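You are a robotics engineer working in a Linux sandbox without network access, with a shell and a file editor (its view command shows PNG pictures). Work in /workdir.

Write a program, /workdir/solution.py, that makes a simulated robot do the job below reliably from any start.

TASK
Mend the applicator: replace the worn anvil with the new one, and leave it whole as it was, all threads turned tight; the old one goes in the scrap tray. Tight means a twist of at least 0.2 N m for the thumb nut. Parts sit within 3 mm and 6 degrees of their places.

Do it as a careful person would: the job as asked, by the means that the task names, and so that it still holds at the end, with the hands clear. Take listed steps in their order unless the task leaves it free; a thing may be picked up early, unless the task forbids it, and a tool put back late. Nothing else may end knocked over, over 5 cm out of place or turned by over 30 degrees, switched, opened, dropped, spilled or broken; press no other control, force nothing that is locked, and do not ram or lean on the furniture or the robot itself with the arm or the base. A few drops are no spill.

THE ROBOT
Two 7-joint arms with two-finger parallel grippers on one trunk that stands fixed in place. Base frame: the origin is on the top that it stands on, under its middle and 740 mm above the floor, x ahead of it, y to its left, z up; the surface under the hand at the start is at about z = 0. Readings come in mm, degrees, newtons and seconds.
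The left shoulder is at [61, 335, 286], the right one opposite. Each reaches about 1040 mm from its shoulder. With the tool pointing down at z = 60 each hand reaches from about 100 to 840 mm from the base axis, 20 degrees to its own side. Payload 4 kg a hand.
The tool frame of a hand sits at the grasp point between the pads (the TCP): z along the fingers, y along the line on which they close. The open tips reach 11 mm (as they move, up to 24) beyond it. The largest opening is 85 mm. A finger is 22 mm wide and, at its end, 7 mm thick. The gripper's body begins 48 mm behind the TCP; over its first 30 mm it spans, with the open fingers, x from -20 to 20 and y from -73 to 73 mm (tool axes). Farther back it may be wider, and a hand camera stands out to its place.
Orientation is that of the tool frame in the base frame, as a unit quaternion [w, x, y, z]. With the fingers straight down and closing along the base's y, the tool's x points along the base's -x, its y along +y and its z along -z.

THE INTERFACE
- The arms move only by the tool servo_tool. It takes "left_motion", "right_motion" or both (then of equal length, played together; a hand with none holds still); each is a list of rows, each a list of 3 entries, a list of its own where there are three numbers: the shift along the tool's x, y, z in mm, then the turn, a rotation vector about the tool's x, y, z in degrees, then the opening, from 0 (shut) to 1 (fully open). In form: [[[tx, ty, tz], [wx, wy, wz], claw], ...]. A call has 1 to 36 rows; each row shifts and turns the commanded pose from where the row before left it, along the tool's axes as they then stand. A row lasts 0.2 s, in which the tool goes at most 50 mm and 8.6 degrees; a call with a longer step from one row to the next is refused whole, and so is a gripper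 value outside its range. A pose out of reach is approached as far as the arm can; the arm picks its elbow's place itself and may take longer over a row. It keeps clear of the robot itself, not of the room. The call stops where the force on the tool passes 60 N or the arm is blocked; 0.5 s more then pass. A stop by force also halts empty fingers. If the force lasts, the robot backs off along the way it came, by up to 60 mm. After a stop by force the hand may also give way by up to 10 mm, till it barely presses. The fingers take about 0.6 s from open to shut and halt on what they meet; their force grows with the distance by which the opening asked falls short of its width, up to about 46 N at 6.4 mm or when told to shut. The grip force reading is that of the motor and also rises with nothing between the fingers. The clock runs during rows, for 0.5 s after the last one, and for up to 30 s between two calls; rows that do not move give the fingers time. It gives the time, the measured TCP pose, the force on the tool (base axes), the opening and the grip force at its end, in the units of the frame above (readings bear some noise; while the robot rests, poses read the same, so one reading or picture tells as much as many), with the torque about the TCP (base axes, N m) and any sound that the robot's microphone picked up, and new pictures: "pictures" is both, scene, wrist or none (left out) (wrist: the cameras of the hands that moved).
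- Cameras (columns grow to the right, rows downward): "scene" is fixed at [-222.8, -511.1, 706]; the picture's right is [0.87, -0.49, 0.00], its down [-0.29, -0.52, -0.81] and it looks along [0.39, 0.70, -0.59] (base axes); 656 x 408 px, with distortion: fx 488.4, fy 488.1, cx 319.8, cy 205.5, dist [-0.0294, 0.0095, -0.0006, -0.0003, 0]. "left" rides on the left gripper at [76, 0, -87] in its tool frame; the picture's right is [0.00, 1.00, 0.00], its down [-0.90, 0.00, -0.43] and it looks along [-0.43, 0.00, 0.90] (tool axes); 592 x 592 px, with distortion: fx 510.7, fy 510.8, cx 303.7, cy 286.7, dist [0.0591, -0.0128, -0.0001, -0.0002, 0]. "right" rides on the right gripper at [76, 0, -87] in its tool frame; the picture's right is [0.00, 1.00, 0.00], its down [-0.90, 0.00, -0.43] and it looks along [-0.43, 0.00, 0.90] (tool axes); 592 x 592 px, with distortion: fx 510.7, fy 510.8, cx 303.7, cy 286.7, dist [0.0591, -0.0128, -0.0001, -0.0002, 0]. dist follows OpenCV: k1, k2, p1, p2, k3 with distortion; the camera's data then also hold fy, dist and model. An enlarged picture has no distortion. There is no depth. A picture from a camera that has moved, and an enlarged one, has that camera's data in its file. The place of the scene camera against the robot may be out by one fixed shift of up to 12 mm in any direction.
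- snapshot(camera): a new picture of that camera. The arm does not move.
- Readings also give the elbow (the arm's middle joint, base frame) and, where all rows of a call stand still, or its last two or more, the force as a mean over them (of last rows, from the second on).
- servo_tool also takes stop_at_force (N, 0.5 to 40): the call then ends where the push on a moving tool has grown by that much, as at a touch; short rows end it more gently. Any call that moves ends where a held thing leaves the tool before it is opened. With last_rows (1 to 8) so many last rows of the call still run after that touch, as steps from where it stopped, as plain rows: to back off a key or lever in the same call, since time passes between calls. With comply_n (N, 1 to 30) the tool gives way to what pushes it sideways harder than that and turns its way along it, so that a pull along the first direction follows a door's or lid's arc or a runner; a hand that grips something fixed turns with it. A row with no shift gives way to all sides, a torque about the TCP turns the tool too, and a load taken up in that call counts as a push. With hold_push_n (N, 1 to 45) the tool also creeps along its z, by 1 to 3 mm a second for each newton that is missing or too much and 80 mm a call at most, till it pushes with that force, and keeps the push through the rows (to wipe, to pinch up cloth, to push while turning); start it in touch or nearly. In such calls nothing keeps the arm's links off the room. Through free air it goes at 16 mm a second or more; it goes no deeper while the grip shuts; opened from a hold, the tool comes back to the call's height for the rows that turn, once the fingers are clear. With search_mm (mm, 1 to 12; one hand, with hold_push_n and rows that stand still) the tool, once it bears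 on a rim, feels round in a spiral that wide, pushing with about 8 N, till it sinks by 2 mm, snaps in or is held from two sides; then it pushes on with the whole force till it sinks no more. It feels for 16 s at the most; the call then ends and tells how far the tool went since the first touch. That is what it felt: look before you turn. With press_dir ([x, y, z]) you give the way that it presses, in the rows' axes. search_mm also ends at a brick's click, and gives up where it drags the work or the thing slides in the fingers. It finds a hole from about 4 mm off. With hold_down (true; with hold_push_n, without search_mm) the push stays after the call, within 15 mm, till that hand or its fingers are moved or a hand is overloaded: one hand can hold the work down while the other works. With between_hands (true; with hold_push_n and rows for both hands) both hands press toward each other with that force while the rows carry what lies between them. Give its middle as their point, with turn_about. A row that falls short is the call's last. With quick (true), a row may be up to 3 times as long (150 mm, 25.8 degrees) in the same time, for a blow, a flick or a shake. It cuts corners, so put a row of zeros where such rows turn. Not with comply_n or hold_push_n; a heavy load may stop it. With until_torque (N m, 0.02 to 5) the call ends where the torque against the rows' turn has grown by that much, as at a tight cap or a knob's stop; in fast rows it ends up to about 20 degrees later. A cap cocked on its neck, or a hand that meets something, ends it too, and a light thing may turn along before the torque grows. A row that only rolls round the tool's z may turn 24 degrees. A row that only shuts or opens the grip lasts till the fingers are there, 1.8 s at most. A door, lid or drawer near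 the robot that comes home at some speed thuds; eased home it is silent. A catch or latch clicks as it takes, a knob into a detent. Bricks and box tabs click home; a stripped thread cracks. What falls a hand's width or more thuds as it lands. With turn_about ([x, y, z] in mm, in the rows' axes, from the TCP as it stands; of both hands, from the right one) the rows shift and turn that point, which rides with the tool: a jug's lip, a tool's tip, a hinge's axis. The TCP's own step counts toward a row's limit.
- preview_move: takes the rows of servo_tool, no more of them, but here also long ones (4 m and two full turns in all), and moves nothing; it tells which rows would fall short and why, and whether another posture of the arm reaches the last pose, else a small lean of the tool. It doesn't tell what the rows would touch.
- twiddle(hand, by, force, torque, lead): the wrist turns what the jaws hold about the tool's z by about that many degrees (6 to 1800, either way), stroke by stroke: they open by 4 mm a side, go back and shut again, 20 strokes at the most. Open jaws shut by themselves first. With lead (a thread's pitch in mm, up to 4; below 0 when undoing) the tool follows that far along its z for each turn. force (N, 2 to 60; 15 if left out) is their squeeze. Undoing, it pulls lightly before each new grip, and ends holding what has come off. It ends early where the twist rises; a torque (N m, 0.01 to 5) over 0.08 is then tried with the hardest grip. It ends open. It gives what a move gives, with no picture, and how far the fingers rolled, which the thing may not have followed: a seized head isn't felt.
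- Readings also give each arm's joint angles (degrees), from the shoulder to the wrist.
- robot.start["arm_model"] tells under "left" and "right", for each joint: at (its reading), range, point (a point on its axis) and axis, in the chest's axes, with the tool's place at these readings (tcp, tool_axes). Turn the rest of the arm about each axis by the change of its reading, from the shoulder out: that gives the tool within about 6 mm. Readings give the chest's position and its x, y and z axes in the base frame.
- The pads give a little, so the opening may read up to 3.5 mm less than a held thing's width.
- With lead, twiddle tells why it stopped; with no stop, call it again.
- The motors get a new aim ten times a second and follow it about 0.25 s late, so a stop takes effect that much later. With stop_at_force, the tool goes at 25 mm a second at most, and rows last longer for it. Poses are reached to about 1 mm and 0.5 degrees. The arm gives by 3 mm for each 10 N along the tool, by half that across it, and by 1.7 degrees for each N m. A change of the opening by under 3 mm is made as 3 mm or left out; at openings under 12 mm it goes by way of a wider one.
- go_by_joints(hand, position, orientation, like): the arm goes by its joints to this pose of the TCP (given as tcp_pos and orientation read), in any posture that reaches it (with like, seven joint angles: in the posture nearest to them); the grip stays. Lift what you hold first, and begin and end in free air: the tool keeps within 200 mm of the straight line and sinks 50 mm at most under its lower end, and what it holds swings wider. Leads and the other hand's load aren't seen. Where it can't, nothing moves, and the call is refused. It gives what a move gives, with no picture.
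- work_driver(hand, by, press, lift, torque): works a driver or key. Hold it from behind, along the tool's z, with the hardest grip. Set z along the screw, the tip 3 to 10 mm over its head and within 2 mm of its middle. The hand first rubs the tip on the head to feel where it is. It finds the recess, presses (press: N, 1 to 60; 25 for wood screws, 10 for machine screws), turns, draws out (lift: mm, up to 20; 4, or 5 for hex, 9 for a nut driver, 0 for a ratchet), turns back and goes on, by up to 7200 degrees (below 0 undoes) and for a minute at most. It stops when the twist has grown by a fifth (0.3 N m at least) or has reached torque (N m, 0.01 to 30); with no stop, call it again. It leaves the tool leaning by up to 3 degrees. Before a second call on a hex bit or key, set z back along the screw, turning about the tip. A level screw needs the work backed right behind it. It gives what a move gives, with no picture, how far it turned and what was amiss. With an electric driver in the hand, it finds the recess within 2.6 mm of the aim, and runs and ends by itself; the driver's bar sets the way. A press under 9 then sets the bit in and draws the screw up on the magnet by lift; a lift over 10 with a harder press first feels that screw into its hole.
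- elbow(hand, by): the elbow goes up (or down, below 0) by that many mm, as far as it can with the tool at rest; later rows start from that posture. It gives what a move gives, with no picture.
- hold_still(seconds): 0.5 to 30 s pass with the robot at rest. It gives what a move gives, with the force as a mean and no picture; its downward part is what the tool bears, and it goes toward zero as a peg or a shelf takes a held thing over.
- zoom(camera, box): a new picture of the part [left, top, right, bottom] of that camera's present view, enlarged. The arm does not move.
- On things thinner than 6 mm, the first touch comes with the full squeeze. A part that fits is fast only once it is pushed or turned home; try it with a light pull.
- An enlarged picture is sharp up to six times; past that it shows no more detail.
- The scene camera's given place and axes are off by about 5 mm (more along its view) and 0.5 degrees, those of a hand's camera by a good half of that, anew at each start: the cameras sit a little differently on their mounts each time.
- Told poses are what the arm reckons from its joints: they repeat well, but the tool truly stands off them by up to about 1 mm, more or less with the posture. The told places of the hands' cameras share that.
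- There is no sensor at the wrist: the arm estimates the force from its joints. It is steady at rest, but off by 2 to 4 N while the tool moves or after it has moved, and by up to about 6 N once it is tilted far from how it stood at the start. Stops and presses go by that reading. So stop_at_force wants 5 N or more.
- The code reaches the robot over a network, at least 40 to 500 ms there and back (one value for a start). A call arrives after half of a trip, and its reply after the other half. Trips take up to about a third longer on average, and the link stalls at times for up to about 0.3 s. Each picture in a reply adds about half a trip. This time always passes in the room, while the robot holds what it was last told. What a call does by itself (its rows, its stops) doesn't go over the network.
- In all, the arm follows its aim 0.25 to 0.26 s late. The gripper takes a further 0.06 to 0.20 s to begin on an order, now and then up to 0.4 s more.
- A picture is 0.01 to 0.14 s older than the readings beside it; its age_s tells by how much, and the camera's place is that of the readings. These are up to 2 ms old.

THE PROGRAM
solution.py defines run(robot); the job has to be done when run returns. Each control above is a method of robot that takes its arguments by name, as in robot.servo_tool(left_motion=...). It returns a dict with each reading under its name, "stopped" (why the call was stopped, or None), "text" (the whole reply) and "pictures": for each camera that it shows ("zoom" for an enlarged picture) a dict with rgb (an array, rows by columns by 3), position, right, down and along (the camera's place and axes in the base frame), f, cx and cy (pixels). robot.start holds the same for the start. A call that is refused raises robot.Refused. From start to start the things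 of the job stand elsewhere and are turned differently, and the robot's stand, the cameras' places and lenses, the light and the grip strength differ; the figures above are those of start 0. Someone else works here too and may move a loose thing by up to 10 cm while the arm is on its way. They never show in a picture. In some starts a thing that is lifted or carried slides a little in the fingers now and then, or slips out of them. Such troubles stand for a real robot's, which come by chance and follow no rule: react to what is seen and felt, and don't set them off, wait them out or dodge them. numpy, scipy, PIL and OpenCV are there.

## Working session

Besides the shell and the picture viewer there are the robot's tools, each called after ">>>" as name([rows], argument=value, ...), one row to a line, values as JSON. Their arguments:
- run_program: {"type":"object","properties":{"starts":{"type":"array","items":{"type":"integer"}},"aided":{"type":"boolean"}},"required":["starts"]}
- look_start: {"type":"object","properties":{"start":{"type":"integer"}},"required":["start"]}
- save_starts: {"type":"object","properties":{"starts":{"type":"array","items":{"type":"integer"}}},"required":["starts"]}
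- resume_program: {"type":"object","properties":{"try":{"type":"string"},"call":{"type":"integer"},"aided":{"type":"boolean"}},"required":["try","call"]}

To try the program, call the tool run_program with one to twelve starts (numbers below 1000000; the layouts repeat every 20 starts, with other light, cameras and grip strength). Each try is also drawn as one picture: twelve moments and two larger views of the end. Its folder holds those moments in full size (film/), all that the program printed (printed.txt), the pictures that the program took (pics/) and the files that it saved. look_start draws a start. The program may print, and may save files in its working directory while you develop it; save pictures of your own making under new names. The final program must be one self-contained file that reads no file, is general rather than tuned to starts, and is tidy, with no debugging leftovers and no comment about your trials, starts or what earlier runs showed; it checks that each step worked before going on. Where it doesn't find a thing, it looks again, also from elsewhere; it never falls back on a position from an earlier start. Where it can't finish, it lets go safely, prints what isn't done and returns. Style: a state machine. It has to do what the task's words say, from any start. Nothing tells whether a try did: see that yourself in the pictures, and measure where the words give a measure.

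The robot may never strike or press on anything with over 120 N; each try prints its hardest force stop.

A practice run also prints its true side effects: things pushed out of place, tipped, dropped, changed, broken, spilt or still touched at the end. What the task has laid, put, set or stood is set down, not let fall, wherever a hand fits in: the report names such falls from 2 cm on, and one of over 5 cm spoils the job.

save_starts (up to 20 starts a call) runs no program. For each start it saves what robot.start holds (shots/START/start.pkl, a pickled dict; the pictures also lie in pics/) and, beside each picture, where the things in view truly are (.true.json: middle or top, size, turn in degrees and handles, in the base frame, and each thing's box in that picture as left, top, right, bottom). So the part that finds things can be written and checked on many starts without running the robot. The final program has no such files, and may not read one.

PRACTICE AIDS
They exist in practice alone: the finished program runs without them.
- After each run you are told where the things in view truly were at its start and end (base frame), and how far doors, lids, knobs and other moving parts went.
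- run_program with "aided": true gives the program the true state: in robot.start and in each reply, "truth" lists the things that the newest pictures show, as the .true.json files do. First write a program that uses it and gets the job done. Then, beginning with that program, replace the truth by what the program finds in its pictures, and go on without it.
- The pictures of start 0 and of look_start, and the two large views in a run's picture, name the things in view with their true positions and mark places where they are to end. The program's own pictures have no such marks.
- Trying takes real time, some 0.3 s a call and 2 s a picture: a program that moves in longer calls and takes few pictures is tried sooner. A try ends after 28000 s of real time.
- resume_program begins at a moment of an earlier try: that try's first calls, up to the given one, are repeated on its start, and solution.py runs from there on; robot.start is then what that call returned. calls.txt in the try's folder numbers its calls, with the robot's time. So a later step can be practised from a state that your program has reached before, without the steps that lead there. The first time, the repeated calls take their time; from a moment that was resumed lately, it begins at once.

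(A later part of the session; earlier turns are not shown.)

```bash
cd /workdir; cat src/30_shapes.py src/40_search.py src/50_arm.py
```

```text
# ---------------------------------------------------------------- shapes, in mm

def plate_shape(thickness, window, top, side):
    z = (0, thickness)
    eyes = [disc(13.1, z, top, (0, y), side=side, holes=[disc(4.5, z, at=(0, y))]) for y in (-54, 54)]
    return Shape(box(about(16), about(47.1), z, top, side=side, holes=[box(*map(about, window), z)]), *eyes)


def anvil_shape(top, side, band):
    post = about(6.75)
    roof = Solid(rectangle(post, post, 35.6), rectangle(about(5.85), about(2), 43), top, side)
    return Shape(box(about(8), about(12), (0, 11.3), side),
                 box(post, post, (11.3, 31.3), side),
                 box(about(6.95), about(6.95), (31.3, 35.6), band), roof, spacing=1)


def tip_reach(opening):
    """How far the finger tips stand beyond the tool's origin."""
    return 24.3 - 13.3 * (max(opening - 10, 0) / 75) ** 2.3


@functools.cache
def fingers_shape(opening):
    """The fingers as the hand camera sees them."""
    tip, solids = tip_reach(opening) - 4.45, []
    for side in (-1, 1):
        def out(inner, outer):
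            return sorted((side * (opening / 2 + inner), side * (opening / 2 + outer)))
        pad = (tip - 33.7, tip)
        solids += [box(about(11), out(0, 1.5), pad, "dark"), box(about(11), out(1.5, 6.5), pad),
                   box(about(8), out(6.5, 16), (tip - 38, tip - 1), "dark", exact=False),
                   Solid(rectangle(about(18), out(-4, 55), tip - 80),
                         rectangle(about(13), out(3, 23), tip - 35), "dark", exact=False)]
    return Shape(*solids, spacing=1)


@functools.cache
def hand_points(opening):
    """Points all over the fingers, gripper, camera and wrist, for finding room."""
    tip, half = tip_reach(opening), opening / 2
    solids = [Solid(rectangle(about(13), about(max(66, half + 31)), -68),
                    rectangle(about(13), about(half + 32), tip - 49), "any"),
              box(about(20), about(half + 22), (-80, tip - 42)), disc(38, (-135, -76)),
              box((40, 100), about(48), (-120, -72)), disc(48, (-340, -135))]
    for side in (-1, 1):
        solids += [box(about(11), sorted((side * half, side * (half + 7))), (tip - 38, tip)),
                   box(about(9), sorted((side * half, side * (half + 16))), (tip - 38, tip - 6))]
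    return np.vstack([solid.outline(10 if solid.radius < 60 else 25) for solid in solids])


FRAME = Shape(
    box(about(54.7), about(79.6), (8, 24.1), "paint"),
    box((-38.1, -5.9), about(70.1), (24.1, 40), "steel", side="any",
        holes=[box(about(9.4, -22), about(13.4), (28, 40))]),
    box((6.6, 49.2), about(24.3), (24.1, 98.2), "paint",
        holes=[box(about(12.7, 27.9), about(15.7), (40, 98.2))]),
    box(about(12.7, 27.9), about(15.7), (40, 93), exact=False),
    *(disc(3.8, (40, 71.2), "steel", (-22, y), side="any") for y in (-54, 54)),
    *(disc(3.85, (24.1, 24.8), "steel", (x, y), side="any") for x in (-46.1, 46.1) for y in (-70.2, 70.2)),
    box((15, 40.3), (-48.6, -24.3), (48, 72.5), "dark", exact=False),
    box(about(8, 28), (-68, -48.6), (52, 68), exact=False))
NEST = Shape(
    box(about(82), about(114), (0, 8), "steel", side="any", exact=False),
    *(box(sorted((i * a, i * 64)), sorted((j * b, j * 89)), (8, 20), exact=False)
      for i in (-1, 1) for j in (-1, 1) for a, b in ((56, 48), (24, 81))))
KEEPER = plate_shape(10, (8, 8.5), "dark", "dark")
GUIDE = plate_shape(8, (9.75, 11.5), "brass", "any")
NEW_ANVIL = anvil_shape("steel", "any", "green")
WORN_ANVIL = anvil_shape("brown", "brown", "red")
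BORE = [disc(4.3, (0, 21.4))]
NUT = Shape(disc(7.4, (0, 9.7), "brass", holes=BORE), disc(12.8, (9.7, 20.55), "dark", holes=BORE),
            disc(12.8, (20.55, 21.4), "dark", taper=0.5, holes=BORE), spacing=1)
RAM = Shape(
    box(about(10), about(13), (3.5, 54), "steel", side="any"),
    Solid(rectangle(about(8), about(11), 0), rectangle(about(10), about(13), 3.5), "any", exact=False),
    box((-58, 16), about(15), (54, 63), "steel", side="any"),
    box((-54, -46), about(8.4), (29.6, 54), "dark", exact=False),
    disc(18, (64.4, 72.8), "brass", (-12, 0)),
    disc(8.9, (72.8, 92), "steel", (-12, 0), side="any"))
WELL = [box(about(47), about(62), (6, 40))]
TRAY = Shape(box(about(50), about(65), (0, 40), "crate", holes=WELL),
             box(about(61), about(76), (34, 35.5), "crate", holes=WELL), spacing=3)
LEAFLET = Shape(Solid(rectangle((0, 193), about(210), 0), rectangle((140, 150), about(210), 265),
                      "any", exact=False), berth=15)
TRUNK = Body(Shape(
    disc(47, (0, 70), exact=False), box((-100, 71), about(27.5), (86, 105), exact=False),
    Solid(rectangle(about(22), about(22), 115), rectangle(about(22, -200), about(22), 700), "any", exact=False),
    *(disc(50, (0, 400), at=(60, y), exact=False) for y in (-330, 330)), berth=3), Pose())

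# Where each part sits in the frame, whose x runs from the anvil to the tower.
SEATS = {"anvil": Pose((-22, 0, 28)), "keeper": Pose((-22, 0, 40)), "guide": Pose((-22, 0, 50)),
         "far nut": Pose((-22, 54, 58)), "near nut": Pose((-22, -54, 58)), "ram": Pose((28, 0, 46))}
APPLICATOR = Shape(*FRAME.solids, *(
    solid.moved(SEATS[seat]) for seat, shape in
    (("keeper", KEEPER), ("guide", GUIDE), ("far nut", NUT), ("near nut", NUT), ("ram", RAM))
    for solid in shape.solids), spacing=2)
# ---------------------------------------------------------------- searching the bench

CELL = 3.0
GRID_CORNER, GRID_SIZE = np.array([-240.0, -540.0]), np.array([310, 390])


def cells_of(points):
    """The row and column of the map of the bench under each point."""
    index = np.clip(np.round((points[..., :2] - GRID_CORNER) / CELL), 0, GRID_SIZE - 1).astype(int)
    return index[..., 0], index[..., 1]


class Ground:
    """Where the bench top has been seen bare, and its outline."""

    def __init__(self, views):
        rows, columns = np.indices(GRID_SIZE)
        points = np.stack([rows * CELL + GRID_CORNER[0], columns * CELL + GRID_CORNER[1], 0 * rows], -1)
        bare = np.zeros(GRID_SIZE, np.uint8)
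        for view in views:
            pixels = view.project(points)[0]
            bare |= view.shows(pixels) & (likeness(tint_of(view.colours(pixels)), COLOUR["bench"]) > 0.3)
        bare = cv2.morphologyEx(bare, cv2.MORPH_OPEN, np.ones((5, 5)))
        self.bare = cv2.morphologyEx(bare, cv2.MORPH_CLOSE, np.ones((5, 5))) > 0
        self.bench = np.zeros(GRID_SIZE, np.uint8)
        if bare.any():
            cv2.fillConvexPoly(self.bench, cv2.convexHull(cv2.findNonZero(bare)), 1)
        self.bench = cv2.erode(self.bench, np.ones((7, 7)))


class Evidence:
    """A coarse copy of a view: how far each cell speaks for a colour and against what is known."""

    def __init__(self, view, shape, known, ground):
        self.view, self.shape = view, shape
        depth = view.project(view.on_level(view.size / 2, shape.middle[2]))[1]
        self.step = max(1.5, shape.radius / 20 * view.f / depth)
        count = (view.size / self.step).astype(int)
        grid = np.stack(np.meshgrid(*map(np.arange, count)), -1) * self.step
        tint, rays = tint_of(view.colours(grid)), view.rays(grid)
        distance, which, colour = (a.reshape(count[::-1]) for a in
                                   trace([*known, *view.near_bodies], view.pose.p, rays.reshape(-1, 3))[:3])
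        self.height = np.where(which < 0, 0, view.pose.p[2] + np.minimum(distance, 1e4) * rays[..., 2])
        counts = np.where(which < 0, ground.bench[cells_of(view.on_level(grid, 0))] > 0, self.height < 105)
        expected = likeness(tint, np.where(which < 0, COLOUR["bench"], colour))
        expected = cv2.dilate(expected * (which >= 0), np.ones((3, 3))).clip(expected)
        self.odds = {}
        for c in shape.colours:
            suits = 0.7 if c == COLOUR["any"] else likeness(tint, c)
            self.odds[c] = (counts * np.log((suits + 0.1) / (expected + 0.1))).astype(np.float32)

    def blobs(self, count=4):
        """The cells round which most of the shape's colours lie unexplained."""
        mass = np.max([odds for c, odds in self.odds.items() if c != COLOUR["any"]], 0).clip(0)
        mass = cv2.GaussianBlur(mass, (0, 0), 7)
        peaks = np.argwhere((mass >= cv2.dilate(mass, np.ones((15, 15)))) & (mass > 0.08))
        return sorted(peaks[:, ::-1], key=lambda cell: -mass[cell[1], cell[0]])[:count]

    def scores(self, pose, reach):
        """The odds for the shape at this pose, summed, for each shift of its image by up to so
        many cells; and the number of cells that it covers."""
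        view, half = self.view, 24
        centre = view.project(pose.points(self.shape.middle))[0] / self.step
        window = np.stack(np.meshgrid(*[np.arange(-half, half + 1)] * 2), -1)
        rays = view.rays((centre + window.reshape(-1, 2)) * self.step)
        colour = trace([Body(self.shape, pose)], view.pose.p, rays)[2].reshape(window.shape[:2])
        shift, size = np.c_[np.eye(2), half + reach - centre], (2 * (half + reach) + 1,) * 2
        return sum(cv2.matchTemplate(cv2.warpAffine(odds, shift, size), np.float32(colour == c), cv2.TM_CCORR)
                   for c, odds in self.odds.items()), max(1, np.sum(colour >= 0))

    def match(self, cell, turns, reach=16):
        """The mean odds and the pose of the best way to lay the shape near a cell."""
        found = []
        for turn in turns:
            level = self.height[cell[1], cell[0]] - np.min((self.shape.corners - self.shape.middle) @ turn[2])
            place = self.view.on_level(cell * self.step, level)
            pose = Pose(place - turn @ self.shape.middle, turn)
            scores, area = self.scores(pose, reach)
            _, top, _, shift = cv2.minMaxLoc(scores)
            moved = self.view.on_level((cell + shift - reach) * self.step, level) - place
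            found.append((top, top / area, pose.shifted(moved)))
        return max(found, key=lambda entry: entry[0])[1:]


def spins_of(tilts, period):
    """These orientations, turned all round the vertical, of a shape with such a period."""
    return [rotation("z", spin) @ tilt for tilt in tilts
            for spin in range(0, period if tilt[2, 2] ** 2 > 0.99 else 360, 12)]


def candidates(views, shape, rests, period, known, ground):
    """Likely poses of a shape that rests on something level, as (odds, pose, view), the best first."""
    found = []
    for view in views:
        evidence = Evidence(view, shape, known, ground)
        for cell, rest in itertools.product(evidence.blobs(), rests):
            found.append((*evidence.match(cell, spins_of([rest.R], period)), view))
    return sorted(found, key=lambda entry: -entry[0])


class Lattice:
    """Places round a point where the middle of a shape may be, judged by several views at once."""

    REACH = 45

    def __init__(self, views, shape, near, known, ground):
        self.shape, self.near, self.step = shape, near, shape.radius / 10
        across = np.arange(-self.REACH, self.REACH + 1, 2) * self.step / 2
        across = across[np.abs(across) < 75]
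        grid = np.meshgrid(near[0] + across, near[1] + across, np.arange(2, 125, self.step))
        self.places = np.stack(grid, -1).reshape(-1, 3)
        sky = near * [1, 1, 0] + 1e5 * UP
        self.floor = np.maximum(0, 1e5 - trace([b for b in known if b is not TRUNK], sky,
                                               unit(self.places * [1, 1, 0] - sky))[0])
        self.evidence, self.shifts = [Evidence(view, shape, known, ground) for view in views], []
        for e in self.evidence:
            shift = np.round((e.view.project(self.places)[0] - e.view.project(near)[0]) / e.step)
            self.shifts.append(np.clip(shift + self.REACH, 0, 2 * self.REACH).astype(int))

    def likely_poses(self, turns, count, resting):
        """The best few unlike poses with these orientations; if `resting`, on what is under them."""
        found, best = [], []
        for turn in turns:
            pose = Pose(self.near - turn @ self.shape.middle, turn)
            total = sum(e.scores(pose, self.REACH)[0][shift[:, 1], shift[:, 0]]
                        for e, shift in zip(self.evidence, self.shifts))
            bottom = np.min((self.shape.corners - self.shape.middle) @ turn[2])
            gap = resting * (self.places[:, 2] + bottom - self.floor)
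            k = np.argmax(np.where(np.abs(gap) < 0.6 * self.step, total, -np.inf))
            found.append((total[k], pose.shifted(self.places[k] - self.near).raised(-gap[k])))
        for _, pose in sorted(found, key=lambda entry: -entry[0]):
            if len(best) < count and all(pose.gap_to(other)[1] > 25 for other in best):
                best.append(pose)
        return best


def find_leaflet(views):
    """The leaning leaflet, from the white margin of its board against the bench; or None."""
    across, up = np.linspace(-200, 200, 21), np.linspace(0.04, 0.8, 12)
    slope = np.array([140, 0, 265])
    sides = [[slope * t + (0, side * y, 0) for t in up for side in (-1, 1)] for y in (205, 222)]
    inside = np.vstack([[slope * 0.02 + (0, y, 0) for y in across], sides[0]])
    outside = np.vstack([[(-10, y, 0) for y in across], sides[1]])
    points, sign = np.vstack([inside, outside]), np.repeat([1, -1], [len(inside), len(outside)])
    maps = []
    for view in views:
        grid = np.stack(np.meshgrid(*(np.arange(0, n, 2) for n in view.size)), -1)
        tint = tint_of(view.colours(grid))
        hidden = trace([TRUNK, *view.near_bodies], view.pose.p, view.rays(grid.reshape(-1, 2)))[1] >= 0
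        white = likeness(tint, COLOUR["white"]) - likeness(tint, COLOUR["bench"])
        maps.append(np.where(hidden.reshape(white.shape), 0, white).astype(np.float32))

    def merit(guesses, blur):
        turned = Rotation.from_euler("z", guesses[:, 2:], degrees=True).as_matrix()
        placed = points @ turned.transpose(0, 2, 1) + (guesses * [1, 1, 0])[:, None]
        total = np.zeros(len(guesses))
        for view, white in zip(views, maps):
            pixels = view.project(placed)[0]
            value = cv2.remap(cv2.GaussianBlur(white, (0, 0), blur), np.float32(pixels / 2), None,
                              cv2.INTER_LINEAR)
            total += np.sum(value * sign * view.shows(pixels), 1)
        return total

    random = np.random.default_rng(0)
    guesses = random.uniform([150, -300, -60], [620, 600, 60], (30000, 3))
    for blur in (5, 3, 2, 1.5, 1):
        best = guesses[np.argsort(-merit(guesses, blur))[:150]]
        guesses = np.repeat(best, 30, 0) + random.normal(size=(4500, 3)) * [2, 6, 0.8] * blur
    if merit(best[:1], 1)[0] < 15:
        return None
    return Body(LEAFLET, Pose(best[0] * [1, 1, 0], rotation("z", best[0, 2])))
# ---------------------------------------------------------------- the arm

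SHOULDER = np.array([60.0, -330.0, 286.0])
UPPER_ARM, FOREARM = 421.0, 314.0
DOWN = np.diag([-1.0, 1.0, -1.0])
WIDEST = 85.0


class Setback(Exception):
    """A step did not work out; the message says what was seen or felt."""


def downward(place, yaw):
    """The tool pointing down; at yaw 0 its camera is on the -x side."""
    return Pose(place, rotation("z", yaw) @ DOWN)


def wrist_of(pose):
    """The wrist's place, seen from the shoulder."""
    return pose.points([0, 0, -310]) - SHOULDER


def lean_of(pose):
    return angle_between(-UP, pose.R[:, 2])


def relaxed_yaw(pose):
    """The yaw at which the wrist is not wound either way."""
    return heading(wrist_of(pose)) - 180


def coordinates(pose):
    """Place, tilt and yaw of the tool, the yaw counted the way that the wrist can wind."""
    tilt = unit(np.cross(-UP, pose.R[:, 2])) * lean_of(pose)
    level = Rotation.from_rotvec(-tilt, degrees=True).as_matrix() @ pose.R @ DOWN
    relaxed = relaxed_yaw(pose)
    return np.r_[pose.p, tilt[:2], relaxed + wrapped(heading(level[:, 0]) - relaxed)]


def glide(poses, step=45.0, turn=8.0):
    """Poses at even steps from the first of these through all the others."""
    steps = [poses[0]]
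    for a, b in itertools.pairwise(map(coordinates, poses)):
        distance, tilt, yaw = map(np.linalg.norm, np.split(b - a, [3, 5]))
        count = 1 + int(max(distance / step, (tilt + yaw) / turn))
        for c in np.linspace(a, b, count + 1)[1:]:
            steps.append(motion([*c[:5], 0]) @ downward((0, 0, 0), c[5]))
    return steps


def rows_through(poses, opening):
    return [[a.inverse().points(b.p).tolist(), a.turn_to(b).tolist(), opening / WIDEST]
            for a, b in itertools.pairwise(poses)]


def pose_in(reading, hand="right"):
    w, x, y, z = reading[hand + "_orientation"]
    return Pose(reading[hand + "_tcp_pos"], Rotation.from_quat([x, y, z, w]).as_matrix())


class Arm:
    """The right arm with its gripper and camera. `aim` is the pose that it was last sent to."""

    def __init__(self, robot):
        self.robot, self.reading = robot, robot.start
        self.aim, self.opening = pose_in(robot.start), WIDEST
        self.camera, self.lens = Camera(), robot.start["pictures"]["right"]
        self.mounts = [self.aim.inverse() @ View(self.lens, self.camera).told]

    @property
    def mount(self):
        turns = Rotation.from_matrix([m.R for m in self.mounts])
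        return Pose(np.mean([m.p for m in self.mounts], 0), turns.mean().as_matrix())

    @property
    def width(self):
        return self.reading["right_gripper_width"]

    def reaches(self, poses):
        """Whether the arm can go through these poses from where it stands."""
        rows = rows_through(glide([self.aim, *poses], 400, 45), self.opening)
        try:
            return "every row is in reach" in self.robot.preview_move(right_motion=rows)["text"]
        except self.robot.Refused:
            return False

    def send(self, rows, **stops):
        """Plays rows; gives the reason if they were stopped or fell short."""
        for first in range(0, len(rows), 36):
            self.reading = self.robot.servo_tool(right_motion=rows[first:first + 36], **stops)
            for shift, turn, _ in rows[first:first + 36]:
                self.aim = self.aim @ motion(np.r_[shift, turn])
            distance, angle = self.aim.gap_to(pose_in(self.reading))
            cut_short = self.reading["stopped"] or "out of reach" in self.reading["text"]
            if cut_short:
                self.aim = pose_in(self.reading)
            if self.reading["stopped"]:
                return self.reading["stopped"]
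            if max(distance / 6, angle / 4) > (1 if cut_short else 2.5):
                return f"the tool fell short by {distance:.0f} mm and {angle:.0f} degrees"
        return None

    def move(self, *poses, step=45.0):
        """Goes through the poses, in what should be free air."""
        stopped = self.send(rows_through(glide([self.aim, *poses, poses[-1]], step), self.opening))
        if stopped:
            raise Setback(stopped)

    def sweep(self, poses):
        """Goes a long way in legs, for the elbow drifts; the more so if the tool leans."""
        steps = glide([self.aim, *poses])
        leg = 6 if np.ptp([coordinates(step)[3:5] for step in steps], 0).max() > 35 else 12
        for first in range(1, len(steps), leg):
            self.move(*steps[first:first + leg])
            self.lift_elbow()

    def feel(self, pose, force, slack=2.0):
        """Goes slowly toward the pose till it bears on something; gives the mm that are left.

        The force reading may stop it in free air, so a stop counts only within `slack` of the
        pose, or where a second try gets no farther.
        """
        left = np.linalg.norm(pose.p - self.aim.p)
        for _ in range(6):
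            stopped = self.send(rows_through(glide([self.aim, pose], 5), self.opening), stop_at_force=force)
            if stopped and "force" not in stopped and "fell short" not in stopped:
                raise Setback(stopped)
            before, left = left, np.linalg.norm(pose.p - pose_in(self.reading).p)
            if left < slack or left > before - 0.7:
                break
        return left

    def wind(self, pose, opening):
        """Sets the jaws, then rolls the upright tool to the pose, which is near its axis.
        Gives the degrees that it turned."""
        self.opening, before = opening, coordinates(self.aim)[5]
        turn = float(coordinates(pose)[5] - before)
        count = int(abs(turn) / 13) + 1
        rows = rows_through([self.aim, self.aim, pose.rolled(turn)], opening)
        stopped = self.send(rows + [[[0, 0, 0], [0, 0, -turn / count], opening / WIDEST]] * count)
        if stopped and "left the tool" not in stopped:
            raise Setback(stopped)
        return abs(coordinates(self.aim)[5] - before)

    def twists_along(self, turn, count=8):
        """Rolls in small steps; gives the torque about the vertical, read at rest after each."""
        twists = []
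        for _ in range(count):
            self.move(self.aim.spun(turn / count))
            twists.append(self.reading["right_wrist_torque"][2])
        return twists

    def lift_elbow(self):
        """Brings the elbow back up if it has drifted to the side, where it might meet the room."""
        across = unit(np.cross(UP, wrist_of(self.aim)))
        if not -70 < (self.reading["right_elbow"] - SHOULDER) @ across < 110:
            self.reading = self.robot.elbow(hand="right", by=300)

    def grip(self, opening):
        self.opening = opening
        self.send(rows_through([self.aim, self.aim], opening))

    def let_go(self):
        """Opens the jaws a little if they are squeezing something."""
        if self.width > self.opening + 1.5:
            self.grip(min(WIDEST, self.width + 8))

    def look(self, point=None, half=None):
        """A picture of all that the camera sees, or of so many mm round a point."""
        size = self.lens["rgb"].shape[0] - 1
        middle, reach = np.full(2, size / 2), size / 2
        if point is not None:
            local = (self.aim @ self.mount @ self.camera.error).inverse().points(point)
            reach = np.clip(self.lens["f"] * half / local[2], size / 11, reach)
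            middle = self.lens["f"] * local[:2] / local[2] + (self.lens["cx"], self.lens["cy"])
        middle = np.clip(middle, reach, size - reach)
        part = [int(v) for v in (*(middle - reach), *(middle + reach))]
        view = View(self.robot.zoom(camera="right", box=part)["pictures"]["zoom"], self.camera)
        self.mounts.append(pose_in(self.reading).inverse() @ view.told)
        self.aim = view.told @ self.mount.inverse()
        view.near_bodies = [Body(fingers_shape(round(self.width)), self.aim)]
        return view

    def look_at_fingers(self):
        self.grip(26)
        view = self.look(self.aim.p, 33)
        self.grip(WIDEST)
        return view

    def stow_other_arm(self):
        """Swings the left arm out to its own side, clear of the work."""
        start = pose_in(self.robot.start, "left")
        rise = rows_through(glide([start, start.raised(120)]), WIDEST)
        stopped = self.robot.servo_tool(left_motion=rise)["stopped"]
        x, y, z, w = Rotation.from_matrix(downward((0, 0, 0), 30).R).as_quat().tolist()
        stopped = stopped or self.robot.go_by_joints(
            hand="left", position=[60, 850, 395], orientation=[w, x, y, z],
            like=[-90, 30, 0, 50, 0, 100, -120])["stopped"]
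        if stopped:
            raise Setback(f"the left arm did not get out of the way: {stopped}")
```

```bash
cd /workdir; cat src/60_planning.py
```

```text
# ---------------------------------------------------------------- parts, grasps and room

PITCH = 1.25
THREAD = 7.9  # how far a nut rises before it comes off
STEEPEST = 62  # the most that the tool may lean
HOVER = Pose((0, 0, -45))
SIDEWAYS = rotation("y", 90)
LEANS = (0, -17, 17, -34, 34)
YARD = np.array([370.0, -170.0, 0.0])  # where the arm has most room to put things down


class Grasp(Pose):
    """A pose of the tool in a part's frame, with the part's width between the pads and the
    opening of the jaws on their way in. In a `rough` one the part may lie otherwise than thought:
    it is good only for bringing the part out into the open."""

    def __init__(self, pose, width, opening, rough=False):
        super().__init__(pose.p, pose.R)
        self.width, self.opening, self.rough = width, opening, rough


@dataclasses.dataclass
class Kind:
    """How one sort of part is handled."""

    shape: Shape
    period: int  # degrees after which it looks the same
    mouth: float  # height in the frame at which it comes free of its seat
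    rests: list  # how it can be put down: first as it is parked, last the farthest from that
    grasps: list  # those that have room at its seat
    pinches: list  # those for picking it up wherever it has fallen

    def tilts(self):
        """Orientations all round, apart from the spin, in which it may lean on something."""
        tilts = [rest.R for rest in self.rests]
        for pitch in np.arange(20, 180, 23):
            count = int(np.ceil(self.period / 25 * np.sin(np.radians(pitch))))
            tilts += [rotation("y", pitch) @ rotation("z", self.period * k / count) for k in range(count)]
        return tilts

    def onward_grasps(self, rest):
        """The grasps that take it on from a rest: to its seat, or to a rest nearer the parked one."""
        def lean(grasp, *rests):
            return max(lean_of(r @ grasp) if (r @ grasp).points(hand_points(grasp.opening))[:, 2].min() > 0
                       else np.inf for r in rests)

        if rest is self.rests[0]:
            return self.grasps[:2]
        leans = [min(lean(grasp, rest, better) for better in self.rests[:self.rests.index(rest)])
                 for grasp in self.pinches]
        return [grasp for grasp, lean in zip(self.pinches, leans) if lean < min(STEEPEST, min(leans) + 6)]


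def rests_of(shape, *tilts):
    turns = [rotation(axis, degrees) for axis, degrees in tilts]
    return [Pose(-np.min(shape.corners @ turn[2]) * UP, turn) for turn in turns]


def grasps_at(jaws, points, distances, yaws, leans=(0,), top=np.eye(3)):
    """Grasps that aim at a point of the part, with the tool's origin some distance short of it."""
    return [Grasp(Pose(point, top @ rotation("z", yaw) @ rotation("y", lean)) @ downward(distance * UP, 0), *jaws)
            for distance, point, yaw, lean in itertools.product(distances, points, yaws, leans)]


def anvil_kind(shape):
    jaws = 13.8, 30
    return Kind(
        shape, 180, 40, rests_of(shape, ("y", 0), ("y", 92.5), ("x", 101.5)),
        [grasp for lean in (0, 15, 22, 30) for yaw, sign in ((0, -1), (180, 1))
         for grasp in grasps_at(jaws, [(0, 0, 29)], [16], [yaw], [sign * lean])],
        grasps_at((13, 24), [(0, 0, 26)], (18, 22, 26), [0], range(-105, 106, 15))
        + grasps_at((13, 24), [(0, 0, 26)], (18, 22, 26), [90], range(-150, 151, 15))
        + grasps_at((13, 24), [(0, 0, 35)], [20], (0, 90), range(-135, 136, 15))
        + grasps_at((24, 32), [(0, 0, 2)], [20], [0], range(-135, 136, 15))
        + grasps_at((16, 24), [(0, 0, 2)], [20], [90], range(-135, 136, 15))
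        + grasps_at((43, 51), [(0, 0, 21.5)], [19], [90], range(-180, 180, 15), top=SIDEWAYS))


def plate_kind(shape):
    """A plate that stands on its edge is taken by its faces, and put down so that it tips flat."""
    thickness, leans = shape.corners[:, 2].max(), range(-30, 31, 15)
    return Kind(
        shape, 180, 71.2, rests_of(shape, ("y", 0), ("y", -55), ("y", -90)),
        grasps_at((32, 39), [(0, -41, 4)], [21.7], [-90]),
        grasps_at((32, 39), [(0, y, 4) for y in (0, -20, 20, -41, 41)], (21.7, 25), [-90], leans)
        + grasps_at((thickness, 20), [(0, y, thickness / 2) for y in (0, -30, 30, -55, 55)], (24, 30),
                    (-90, 90), leans, top=SIDEWAYS))


NUT_WIDTH, NUT_OPENING = NUT_JAWS = 25.6, 33
NUT_KIND = Kind(
    NUT, 15, 71.2, rests_of(NUT, ("y", 0), ("y", 90), ("y", 180)),
    grasps_at(NUT_JAWS, [(0, 0, 15)], [18], (-150, -180, -120, -210)),
    grasps_at(NUT_JAWS, [(0, 0, 15)], (18, 21), (0, 180), range(-180, 180, 15))
    + grasps_at(NUT_JAWS, [(0, 0, 8.5)], [19], (0, 180), (-150, -135, 135, 150))
    + grasps_at((21.4, 29), [(0, 0, 10.7)], [18], (-90, 90), range(-30, 31, 15), top=rotation("y", -90)))
# The ram is too heavy to be turned over by its shank: for that it is taken by flat faces.
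RAM_KIND = Kind(
    RAM, 360, 98.2, rests_of(RAM, ("y", -31), ("x", 85), ("x", -85), ("y", 84)),
    grasps_at((17.8, 38), [(-12, 0, 85)], [13], (-90, -270)),
    grasps_at((17.8, 38), [(-12, 0, 85)], [19], range(0, 360, 15), (-15, 0, 15))
    + grasps_at((20, 34), [(0, 0, 36)], [17], (-90, 90), [-120, -105, -90, 90, 105, 120])
    + grasps_at((74, 85), [(-21, 0, 58.5)], [8], (-90, 90), range(-90, 91, 9))
    + grasps_at((30, 42), [(-38, 0, 58.5)], [17], [0], (-27, -55, -84))
    + grasps_at((30, 42), [(-38, 0, 58.5)], [17], [180], (27, 55, 84)))
KINDS = {"worn anvil": anvil_kind(WORN_ANVIL), "new anvil": anvil_kind(NEW_ANVIL),
         "keeper": plate_kind(KEEPER), "guide": plate_kind(GUIDE),
         "far nut": NUT_KIND, "near nut": NUT_KIND, "ram": RAM_KIND}


class Part(Body):
    """A part of the applicator. `where` is "seat", "bench", "hand" or "tray"; a part on its seat
    is `home` once it is known to be fully down, and tight if it is a nut."""

    def __init__(self, name, pose, where):
        self.name, self.kind, self.where, self.home = name, KINDS[name], where, where == "seat"
        self.seat, self.grasp = SEATS["anvil" if "anvil" in name else name], None
        self.failed_grasps = []
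        super().__init__(self.kind.shape, pose)

    def alike(self, pose):
        """The poses that look the same as this one."""
        return [pose.rolled(turn) for turn in range(0, 360, self.kind.period)]

    def stands(self):
        """Whether it rests on the bench as a parked part does."""
        rest = self.kind.rests[0]
        return angle_between(self.pose.R[2], rest.R[2]) < 5 and abs(self.pose.p[2] - rest.p[2]) < 3

    def as_it_is(self):
        """Its present orientation, as a rest."""
        return Pose(-np.min(self.shape.corners @ self.pose.R[2]) * UP, self.pose.R)

    def rough_grasps(self, room):
        """Yields grasps from all sides that just have room; first those that are deep, upright and
        near the middle. The part has to be widest a little behind the finger tips."""
        points = np.vstack([self.shape.edges[:, :3], self.shape.outline])
        length = self.pose.R[:, np.ptp(points, 0).argmax()]
        reach, ranked = int(self.shape.radius / 3.5), []
        for roll, lean, yaw in itertools.product(LEANS, LEANS, np.arange(0, 360, 15) + heading(length)):
            turn = Pose(R=rotation("y", lean) @ rotation("x", roll))
            facing = self.pose.inverse() @ downward(self.middle, yaw) @ turn
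            x, y, z = facing.inverse().points(points).T
            for aside, depth in itertools.product(3.5 * np.arange(-reach, reach + 1), (4.2, 8, 13, 20)):
                under = np.abs(x - aside) < 12
                tips = z.min(where=under, initial=np.inf) + depth
                between, behind = y[under & (z < tips)], y[under & (z < tips - 3)]
                if len(behind) > 15 and max(6, np.ptp(between) - 0.7) < np.ptp(behind) < WIDEST - 7:
                    width, centre = round(np.ptp(between)), (between.min() + between.max()) / 2
                    tool = facing @ Pose((aside, centre, tips - tip_reach(width)))
                    skew = width - np.ptp(np.r_[centre, y[(np.abs(x - aside) < 4) & (z < tips)]])
                    doubt = np.hypot(aside, centre) + 2 * skew + (width + abs(lean) + abs(roll)) / 3 + 150 / depth
                    ranked.append((doubt, Grasp(tool, width, width + 5, rough=True)))
        itself = Room([Body(self.shape, self.pose)])
        for _, grasp in sorted(ranked, key=lambda entry: entry[0]):
            tool = self.pose @ grasp
            if (room.admits(tool, grasp.opening, -12) and itself.clears([tool], hand_points(grasp.opening), -12)
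                    and not any(is_near(grasp, failed, 8, 20) for failed in self.failed_grasps if failed)):
                yield grasp


def winding_of(tool):
    return abs(coordinates(tool)[5] - relaxed_yaw(tool))


def in_easy_reach(tool, winding=158, spare=0.0, shifts=0.0):
    """Whether the arm is not folded, stretched or swung out, nor its wrist bent or wound too far,
    with the tool at this pose or at each of some shifts from it."""
    x, y, z = (wrist_of(tool) + shifts).T
    out, reach, bearing = np.hypot(x, y), np.hypot(np.hypot(x, y), z), np.degrees(np.arctan2(y, x))
    bow = (FOREARM ** 2 + reach ** 2 - UPPER_ARM ** 2) / (2 * FOREARM * reach)
    forearm = np.arctan2(z, out) - np.arccos(np.clip(bow, -1, 1))
    along, lean = tool.R[:, 2], lean_of(tool)
    bent_in = (along[0] * x + along[1] * y) / out * np.sin(forearm) - along[2] * np.cos(forearm)
    bent_aside = np.abs(along[1] * x - along[0] * y) / out
    return ((out > 268 + 2 * spare) & (reach < min(715 - 8 * spare, 725)) & (lean < STEEPEST)
            & (bearing > 2 * max(spare, 0) - 4 + lean / 4) & (bearing < 120) & (bent_in > 0.3 * bent_aside)
            & (np.abs(wrapped(coordinates(tool)[5] - bearing + 180)) < winding))


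def way_in(tool):
    """Poses by which the hand comes down to this one, the last part along its fingers."""
    path = [tool @ Pose(HOVER.p * share) for share in (0, 0.33, 0.67, 1)]
    return path + [path[-1].raised(rise) for rise in (25, 50)]


class Room:
    """The free space among some bodies, above the bench."""

    def __init__(self, bodies):
        self.solids = [solid.moved(body.pose) for body in bodies for solid in body.shape.solids]
        self.berths = np.array([body.shape.berth for body in bodies for _ in body.shape.solids])
        self.limits = np.inf
        self.bounds = np.array([(s.corners.min(0), s.corners.max(0)) for s in self.solids])

    def allow(self, points):
        """Makes do with less distance from whatever is already that near to these points."""
        self.limits = np.array([solid.distance(points).min() - 1 for solid in self.solids])

    def clears(self, poses, points, spare=0.0):
        """Whether points that ride with the tool keep their distance at each of its poses."""
        berths = np.minimum(np.maximum(self.berths + spare, 1), self.limits)
        for pose in poses:
            placed = pose.points(points)
            gaps = np.maximum(self.bounds[:, 0] - placed.max(0), placed.min(0) - self.bounds[:, 1])
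            if placed[:, 2].min() < 0 or any(self.solids[k].distance(placed).min() < berths[k]
                                             for k in np.flatnonzero(gaps.max(1) < berths)):
                return False
        return True

    def admits(self, tool, opening, spare=0.0, winding=158):
        """Whether the open hand can get to this pose."""
        return in_easy_reach(tool, winding, spare) and self.clears(way_in(tool), hand_points(opening), spare)

    def footprints(self):
        """The cells of the map that have something on them or over them."""
        taken = np.zeros(GRID_SIZE, np.uint8)
        for solid in self.solids:
            cv2.fillConvexPoly(taken, cv2.convexHull(np.int32(cells_of(solid.corners)[::-1]).T.copy()), 1)
        return taken > 0


def parking_places(part, rest, free, shunned, reachable):
    """Poses on the free cells of the map, the best first: near the yard, with room round them,
    and apart from the shunned bodies, to which the hand has yet to go."""
    slack = cv2.distanceTransform(np.uint8(free), cv2.DIST_L2, 5) * CELL
    grid = np.pad(np.argwhere(slack[::5, ::5] > 15) * 5 * CELL + GRID_CORNER, ((0, 0), (0, 1)))
    places = []
    for yaw in range(-180, 180, 15):
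        turned = Pose(R=rotation("z", yaw)) @ rest
        turned = turned.shifted(-turned.points(part.shape.middle) * [1, 1, 0])
        spots, outline = grid[reachable(turned, grid)], turned.points(part.shape.outline)
        points = spots[:, None, :2] + outline[::3, :2]
        room = slack[cells_of(points)].min(1)
        cost = np.linalg.norm(spots - YARD, axis=1) + 0.4 * abs(yaw) + 8 * np.maximum(0, 35 - room)
        for body in shunned:
            gap = np.linalg.norm(points - body.middle[:2], axis=2).min(1) - body.shape.radius
            cost += 10 * np.maximum(0, 20 + outline[:, 2].max() / 2 - gap)
        places += [(cost[k], turned, spots[k]) for k in np.flatnonzero(room >= 10)]
    return (turned.shifted(spot) for _, turned, spot in sorted(places, key=lambda place: place[0]))


def tray_places(tray):
    """Poses of an anvil on the tray's floor, those nearest to its middle first."""
    spots = sorted(itertools.product((0, -10, 10, -20, 20), (0, -12, 12, -24, 24, -35, 35)),
                   key=np.linalg.norm)
    return [tray.pose @ Pose((*spot, 6), rotation("z", yaw)) for spot in spots for yaw in range(0, 360, 15)]
```

```bash
cd /workdir; cat src/70_cell.py
```

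```text
# ---------------------------------------------------------------- what the robot knows of the bench

LOOKOUTS = [downward(place, yaw) for place, yaw in (
    ((230, 230, 340), 0), ((210, 50, 340), -90), ((380, -100, 340), -90), ((200, 170, 340), -175),
    ((130, 90, 340), -215), ((120, 20, 340), -20), ((190, 230, 340), -110), ((250, -20, 340), -150))]
HUBS = [(170, 60), (250, 20), (200, 160), (230, -120), (255, -200), (215, -165)]
LANES = [(80, 10), (120, 10), (120, 0), (165, 10), (165, 0), (220, 10), (220, 0), (290, 10), (290, 0)]

# How far a thing may be off what is known of it: in mm along, and degrees about, three axes.
ON_BENCH = (3, 3, 0.4, 0.05, 0.05, 5)
IN_NEST = (1, 1, 0.5, 0.05, 0.05, 0.5)
IN_SEAT = (0.7, 0.7, 0.4, 0.2, 0.2, 1)
OVER_SEAT = (1, 1, 5, 3, 3, 2)
IN_HAND = (0.8, 0.3, 0.5, 0.2, 0.5, 0.8)
SLID = (2.5, 0.3, 4, 0.3, 6, 2.5)
FALLEN = (2, 2, 3, 7, 7, 7)


class Cell:
    """The things on the bench, and the ways of looking at them and moving among them."""

    def __init__(self, arm):
        self.arm, self.parts, self.held, self.hold = arm, {}, None, None
        self.awaited = set()  # parts on the bench whose planned grasps have to stay free
        self.fixtures, self.ground, self.frame, self.nest, self.tray = [TRUNK], None, None, None, None

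    def bodies(self, *without):
        """Everything known that is not in the hand."""
        return [body for body in (*self.fixtures, *self.parts.values())
                if body is not self.held and body not in without]

    def seated(self):
        return [part for part in self.parts.values() if part.where == "seat"]

    def off_seat(self, part):
        """The part's pose, seen from its seat."""
        return (self.frame.pose @ part.seat).inverse() @ part.pose

    def holds(self):
        return self.held is not None and abs(self.arm.width - self.held.grasp.width) < 3

    # Seeing

    def look(self, point=None, half=None):
        view = self.arm.look(point, half)
        if self.held:
            self.held.pose = self.arm.aim @ self.hold
            view.near_bodies.append(Body(self.held.shape, self.held.pose))
        return view

    def look_at(self, body, margin=12):
        if body is self.held:
            body.pose = self.arm.aim @ self.hold
        return self.look(body.middle, body.shape.radius + margin)

    def sees(self, view, body, *spreads, axes=Pose()):
        """Fits the body to the picture; says whether it is there. If not, its pose is kept.
        A wider spread, given second, counts only where it fits clearly better."""
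        others, needed, found = self.bodies(body), 0.25, None
        for spread in spreads:
            trial = Body(body.shape, body.pose)
            support = fit([view], trial, others, spread, axes)
            if support > needed and (body is self.held or support + agreement([view], trial, others) > 0.6):
                needed, found = support + 0.1, trial.pose
            else:
                needed = max(needed, 0.35)
        body.pose = found or body.pose
        return found is not None

    def sees_frame(self, view):
        """Fits the frame to the picture, and with it all that sits in it."""
        seated, inward = self.seated(), self.frame.pose.inverse()
        whole = Body(Shape(*FRAME.solids, *(solid.moved(inward @ part.pose)
                                            for part in seated for solid in part.shape.solids)), self.nest.pose)
        if fit([view], whole, self.bodies(self.frame, *seated), IN_NEST) < 0.2:
            return False
        for part in seated:
            part.pose = whole.pose @ inward @ part.pose
        self.frame.pose = whole.pose
        return True

    def sees_held(self, view):
        """Fits the held part to the picture, and notes how it lies in the hand."""
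        view.near_bodies.pop()
        part, tool, found = self.held, self.arm.aim, False
        for slide in (0, 8, 16) if self.holds() else ():
            part.pose = (tool @ self.hold).raised(-slide)
            found = self.sees(view, part, *([SLID] if slide else [IN_HAND, SLID]), axes=tool)
            if found:
                self.hold = tool.inverse() @ part.pose
                break
        part.pose = tool @ self.hold
        view.near_bodies.append(Body(part.shape, part.pose))
        return found

    def sees_in_place(self, part):
        """Takes a close picture; says whether the part is about where it is thought to be."""
        if part.where != "seat":
            return self.sees(self.look_at(part), part, ON_BENCH)
        view = self.look_at(part, 45)
        return self.sees_frame(view) and self.sees(view, part, IN_SEAT, OVER_SEAT)

    # Moving

    def route(self, goal, then=(), load=None):
        """Poses that lead up, across and down to the goal, clear of everything; or None.

        The arm must be able to go on through `then`. `load` is points that ride with the tool.
        """
        room, points = Room(self.bodies()), hand_points(round(self.arm.opening))
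        if self.held:
            load = self.hold.points(self.held.shape.outline)
        points = points if load is None else np.vstack([points, load])
        room.allow(self.arm.aim.raised(max(0, 290 - self.arm.aim.points(points)[:, 2].min())).points(points))
        refusals = 0
        for (level, spare), hub in itertools.product(LANES, (None, *HUBS)):
            across = [pose.raised(max(0, level - pose.points(points)[:, 2].min())) for pose in (self.arm.aim, goal)]
            if hub:
                across[1:1] = [Pose((*hub, pose.p[2]), pose.R) for pose in across]
            steps = glide(across, 15, 6)
            if room.clears(steps, points, spare) and all(np.hypot(*wrist_of(step)[:2]) > 210 for step in steps):
                if self.arm.reaches([*across, goal, *then]):
                    return [*across, across[-1], goal]
                refusals += 1
                if refusals == 5:
                    break
        return None

    def go_to(self, goal):
        """Goes there if there is a clear way; says whether there was."""
        route = self.route(goal)
        if route:
            self.arm.sweep(route)
        return bool(route)

    def travel(self, goal):
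        if not self.go_to(goal):
            raise Setback("no clear way leads to the next pose")

    # Planning

    def room_for(self, part, at_seat):
        """The room for handling a part. At its seat its grasps are known to clear the applicator,
        and the new anvil is not handled till the frame is bare."""
        ignored = self.seated() if at_seat or part.name == "new anvil" else []
        return Room(self.bodies(part, *ignored, self.frame if at_seat else None))

    def place_for(self, part, grasp, destination, rest, spare=0.0):
        """A pose of the part, so resting, to which this grasp can bring it; or None.
        With no room to spare, the finger tips may touch down a little before the part does."""
        def reachable(place, shifts):
            further = [in_easy_reach(place @ other, 125, spare, shifts) for other in onward]
            return in_easy_reach(place @ grasp, 125, spare, shifts) & (not onward or np.any(further, 0))

        def suits(place):
            tool = place @ grasp
            return (room.admits(tool.raised(early), grasp.opening, spare, 125)
                    and room.clears([tool.raised(z) for z in (25, 50, 75)], hand)
                    and (not onward or any(room.admits(place @ g, g.opening, spare, 125) for g in onward))
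                    and (destination != "bench" or self.spares_awaited(part, place)))

        hand, early, onward = hand_points(grasp.opening), 0 if spare > 0 else 3, []
        room = self.room_for(part, destination == "seat")
        if destination == "bench":
            if (rest @ grasp).points(hand)[:, 2].min() < -early:
                return None
            if not grasp.rough and (rest is part.kind.rests[0] or angle_between(part.pose.R[2], rest.R[2]) < 45):
                onward = part.kind.onward_grasps(rest)
            free = self.ground.bare & ~Room(self.bodies(part)).footprints()
            places = parking_places(part, rest, free, {self.tray, *self.awaited} - {part}, reachable)
        else:
            places = tray_places(self.tray) if destination == "tray" else [self.frame.pose @ part.seat]
        load, refused = grasp.inverse().points(part.shape.outline), []
        for place in filter(suits, itertools.islice(places, 5000)):
            tool = place @ grasp
            if not any(is_near(tool, other, 60, 25) for other in refused):
                if self.route(tool.raised(40), [tool, tool @ HOVER], load):
                    return place
                refused.append(tool)
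                if len(refused) == 8:
                    break
        return None

    def spares_awaited(self, part, place):
        """Whether, with a part parked there, the awaited parts can still be taken."""
        return all(Room([Body(part.shape, place)]).clears(way_in(other.pose @ other.grasp),
                                                          hand_points(other.grasp.opening + 12))
                   for other in self.awaited - {part})

    def plan(self, part, destination, rough=False):
        """Sets the part's grasp for a move, and gives its destination: the one asked for, or the
        bench if no grasp suits both ends and it has to be righted or taken from a better place.
        Gives None if no grasp has room."""
        def awkwardness(hold):
            pose, grasp = hold
            return round(max(lean_of(pose @ grasp), lean_of(rest @ grasp)) / 5
                         + max(0, winding_of(pose @ grasp) - 120) / 25 + 2 * part.failed_grasps.count(grasp))

        kind, at_seat = part.kind, part.where == "seat"
        room, poses = self.room_for(part, at_seat), [part.pose] if at_seat else part.alike(part.pose)
        moves = [(destination, kind.rests[0], kind.grasps)]
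        moves += [("bench", rest, kind.grasps if at_seat else kind.pinches) for rest in kind.rests]
        if rough:
            grasps = list(itertools.islice(part.rough_grasps(room), 12))
            poses, moves = [part.pose], [("bench", part.as_it_is(), [grasp]) for grasp in grasps]
        for spare, (goal, rest, grasps) in itertools.product((0, -3, -12), moves):
            holds = [(pose, grasp) for grasp in grasps for pose in poses
                     if max(lean_of(pose @ grasp), lean_of(rest @ grasp)) < STEEPEST]
            fitting = ((pose, grasp) for pose, grasp in sorted(holds, key=awkwardness)
                       if room.admits(pose @ grasp, grasp.opening, spare))
            placeless = set()
            for pose, grasp in itertools.islice((hold for hold in fitting if hold[1] not in placeless), 12):
                part.pose, self.arm.opening = pose, grasp.opening
                if self.route(pose @ grasp @ HOVER, [pose @ grasp]):
                    if self.place_for(part, grasp, goal, rest, 4 if goal != "seat" and spare == 0 else 0):
                        part.grasp = grasp
                        return goal
                    placeless.add(grasp)
        return None

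    def plan_clearing(self, part, destination):
        """Gives a parked part without which this one has room, with its removal planned; or None."""
        for other in self.bodies(part, *self.fixtures):
            if other.where == "bench" and np.linalg.norm(other.middle - part.middle) < 200:
                del self.parts[other.name]
                has_room = self.plan(part, destination)
                self.parts[other.name] = other
                if has_room:
                    self.awaited.add(part)
                    if self.plan(other, "bench"):
                        return other
        return None

    # Searching

    def open_up(self):
        """Gets the empty fingers out of the picture."""
        if not self.held and self.arm.opening < WIDEST:
            self.arm.grip(WIDEST)

    def lookouts(self):
        """Goes from one high viewpoint to the next, and yields a picture from each."""
        for pose in sorted(LOOKOUTS[:4], key=lambda pose: self.arm.aim.gap_to(pose)[1]) + LOOKOUTS[4:]:
            if self.go_to(pose):
                self.open_up()
                yield self.look()

    def views_round(self, target, half=None):
        """Yields pictures of so many mm round a point, from up to three sides."""
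        relaxed, known = relaxed_yaw(downward(target, 0)), self.bodies()
        sides, room = ((-85, -105, -60), (0, -25, 25), (100, 75, 125)), Room(known)
        for windings in sides[::-1] if coordinates(self.arm.aim)[5] > relaxed else sides:
            for lean, distance, winding in itertools.product((0, -20, 15), (290, 400), windings):
                tool = downward((0, 0, 0), relaxed + winding) @ Pose(R=rotation("y", lean))
                tool = tool.shifted(target - (tool @ self.arm.mount).points((0, 0, distance)))
                eye = (tool @ self.arm.mount).p
                if (in_easy_reach(tool) and room.clears([tool], hand_points(WIDEST))
                        and trace(known, eye, unit([target - eye]))[0] > distance - 100 and self.go_to(tool)):
                    self.open_up()
                    yield self.look(target, half) if half else self.look()
                    break

    def examine(self, body, near, rests, period, tilts=(), guesses=()):
        """Looks for a body near a point: at the guessed poses, in its rests, or else at any of the tilts."""
        views, known = list(self.views_round(near, 2.5 * body.shape.radius + 15)), self.bodies(body)
        lattice, found = Lattice(views, body.shape, near, known, self.ground), []

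        def try_poses(poses, spread, handicap=0.0):
            for trial in (Body(body.shape, pose) for pose in poses):
                merit = fit(views, trial, known, spread) - handicap
                if merit > 0.27 and agreement(views, trial, known) > 0.3:
                    found.append((merit, trial.pose))

        if views:
            resting = lattice.likely_poses(spins_of([rest.R for rest in rests], period), 5, resting=True)
            try_poses(guesses, OVER_SEAT)
            try_poses(resting, ON_BENCH)
            if tilts and len(views) > 1 and all(merit < 0.55 for merit, _ in found):
                leaning = lattice.likely_poses(spins_of(tilts, period), 8, resting=False)
                try_poses(resting[:2] + leaning, FALLEN, handicap=0.08)
        if found:
            body.pose = max(found, key=lambda entry: entry[0])[1]
        return bool(found)

    def find(self, body, rests, period, tilts=(), near=None):
        """Searches the bench for a body, first round a point if one is given; says whether it is found."""
        first = [] if near is None else itertools.islice(self.views_round(near), 1)
        tried = []
        for view in itertools.chain(first, self.lookouts()):
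            for odds, pose, _ in candidates([view], body.shape, rests, period, self.bodies(body), self.ground):
                point = pose.points(body.shape.middle)
                if odds > 0.25 and all(np.linalg.norm(point - other) > 1.5 * body.shape.radius for other in tried):
                    tried.append(point)
                    if self.examine(body, point, rests, period, tilts):
                        return True
        return False

    def find_tray(self, near=None):
        if not self.find(self.tray, [Pose()], 180, near=near):
            raise Setback("the scrap tray is not to be seen")

    def find_part(self, part, near=None):
        """Finds a part that has fallen or been moved, and notes where it now is."""
        kind, seat = part.kind, self.frame.pose @ part.seat
        ways = kind.rests, kind.period, kind.tilts()
        by_seat = near is not None and np.linalg.norm((near - seat.p)[:2]) < 40
        if not (by_seat and self.examine(part, seat.points(part.shape.middle), *ways, [seat, seat.raised(7)])
                or self.find(part, *ways, near)):
            raise Setback(f"the {part.name} is not to be found")
        part.pose = min(part.alike(part.pose), key=lambda pose: seat.gap_to(pose)[1])
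        off, in_tray = self.off_seat(part), self.tray.pose.inverse().points(part.middle)
        if np.hypot(*off.p[:2]) < 4 and part.pose.p[2] < kind.mouth - 1 and seat.gap_to(part.pose)[1] < 15:
            part.where = "seat"
        elif part.name == "worn anvil" and np.all(np.abs(in_tray) < (45, 60, 35)):
            part.where = "tray"
        else:
            part.where = "bench"

    def survey(self):
        """Finds the leaflet, the applicator and the bare bench, and calibrates the camera."""
        views = []
        for view in self.lookouts():
            views.append(view)
            if len(views) < 4:
                continue
            self.arm.camera.balance(views)
            self.ground, leaflet = Ground(views), find_leaflet(views)
            self.fixtures = [TRUNK, leaflet] if leaflet else [TRUNK]
            found = candidates(views, APPLICATOR, [Pose()], 360, self.fixtures, self.ground)
            if leaflet and found and found[0][0] > 1:
                break
        else:
            raise Setback("the applicator or its leaflet is not to be seen")
        _, pose, view = found[0]
        applicator = Body(APPLICATOR, pose)
        fit([view], applicator, self.fixtures, (4, 4, 2, 0.05, 0.05, 4))
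        finger_views = [self.arm.look_at_fingers()]
        views = list(self.views_round(applicator.pose.points((0, 0, 55)), 110))
        finger_views.append(self.arm.look_at_fingers())
        if len(views) < 2 or calibrate(views, applicator, finger_views) < 0.35 or abs(applicator.pose.p[2]) > 3:
            raise Setback("the camera could not be calibrated on the applicator")
        self.frame, self.nest = Body(FRAME, applicator.pose), Body(NEST, applicator.pose)
        self.fixtures += [self.frame, self.nest]
        for name in KINDS.keys() - {"new anvil"}:
            self.parts[name] = part = Part(name, Pose(), "seat")
            part.pose = self.frame.pose @ part.seat
```

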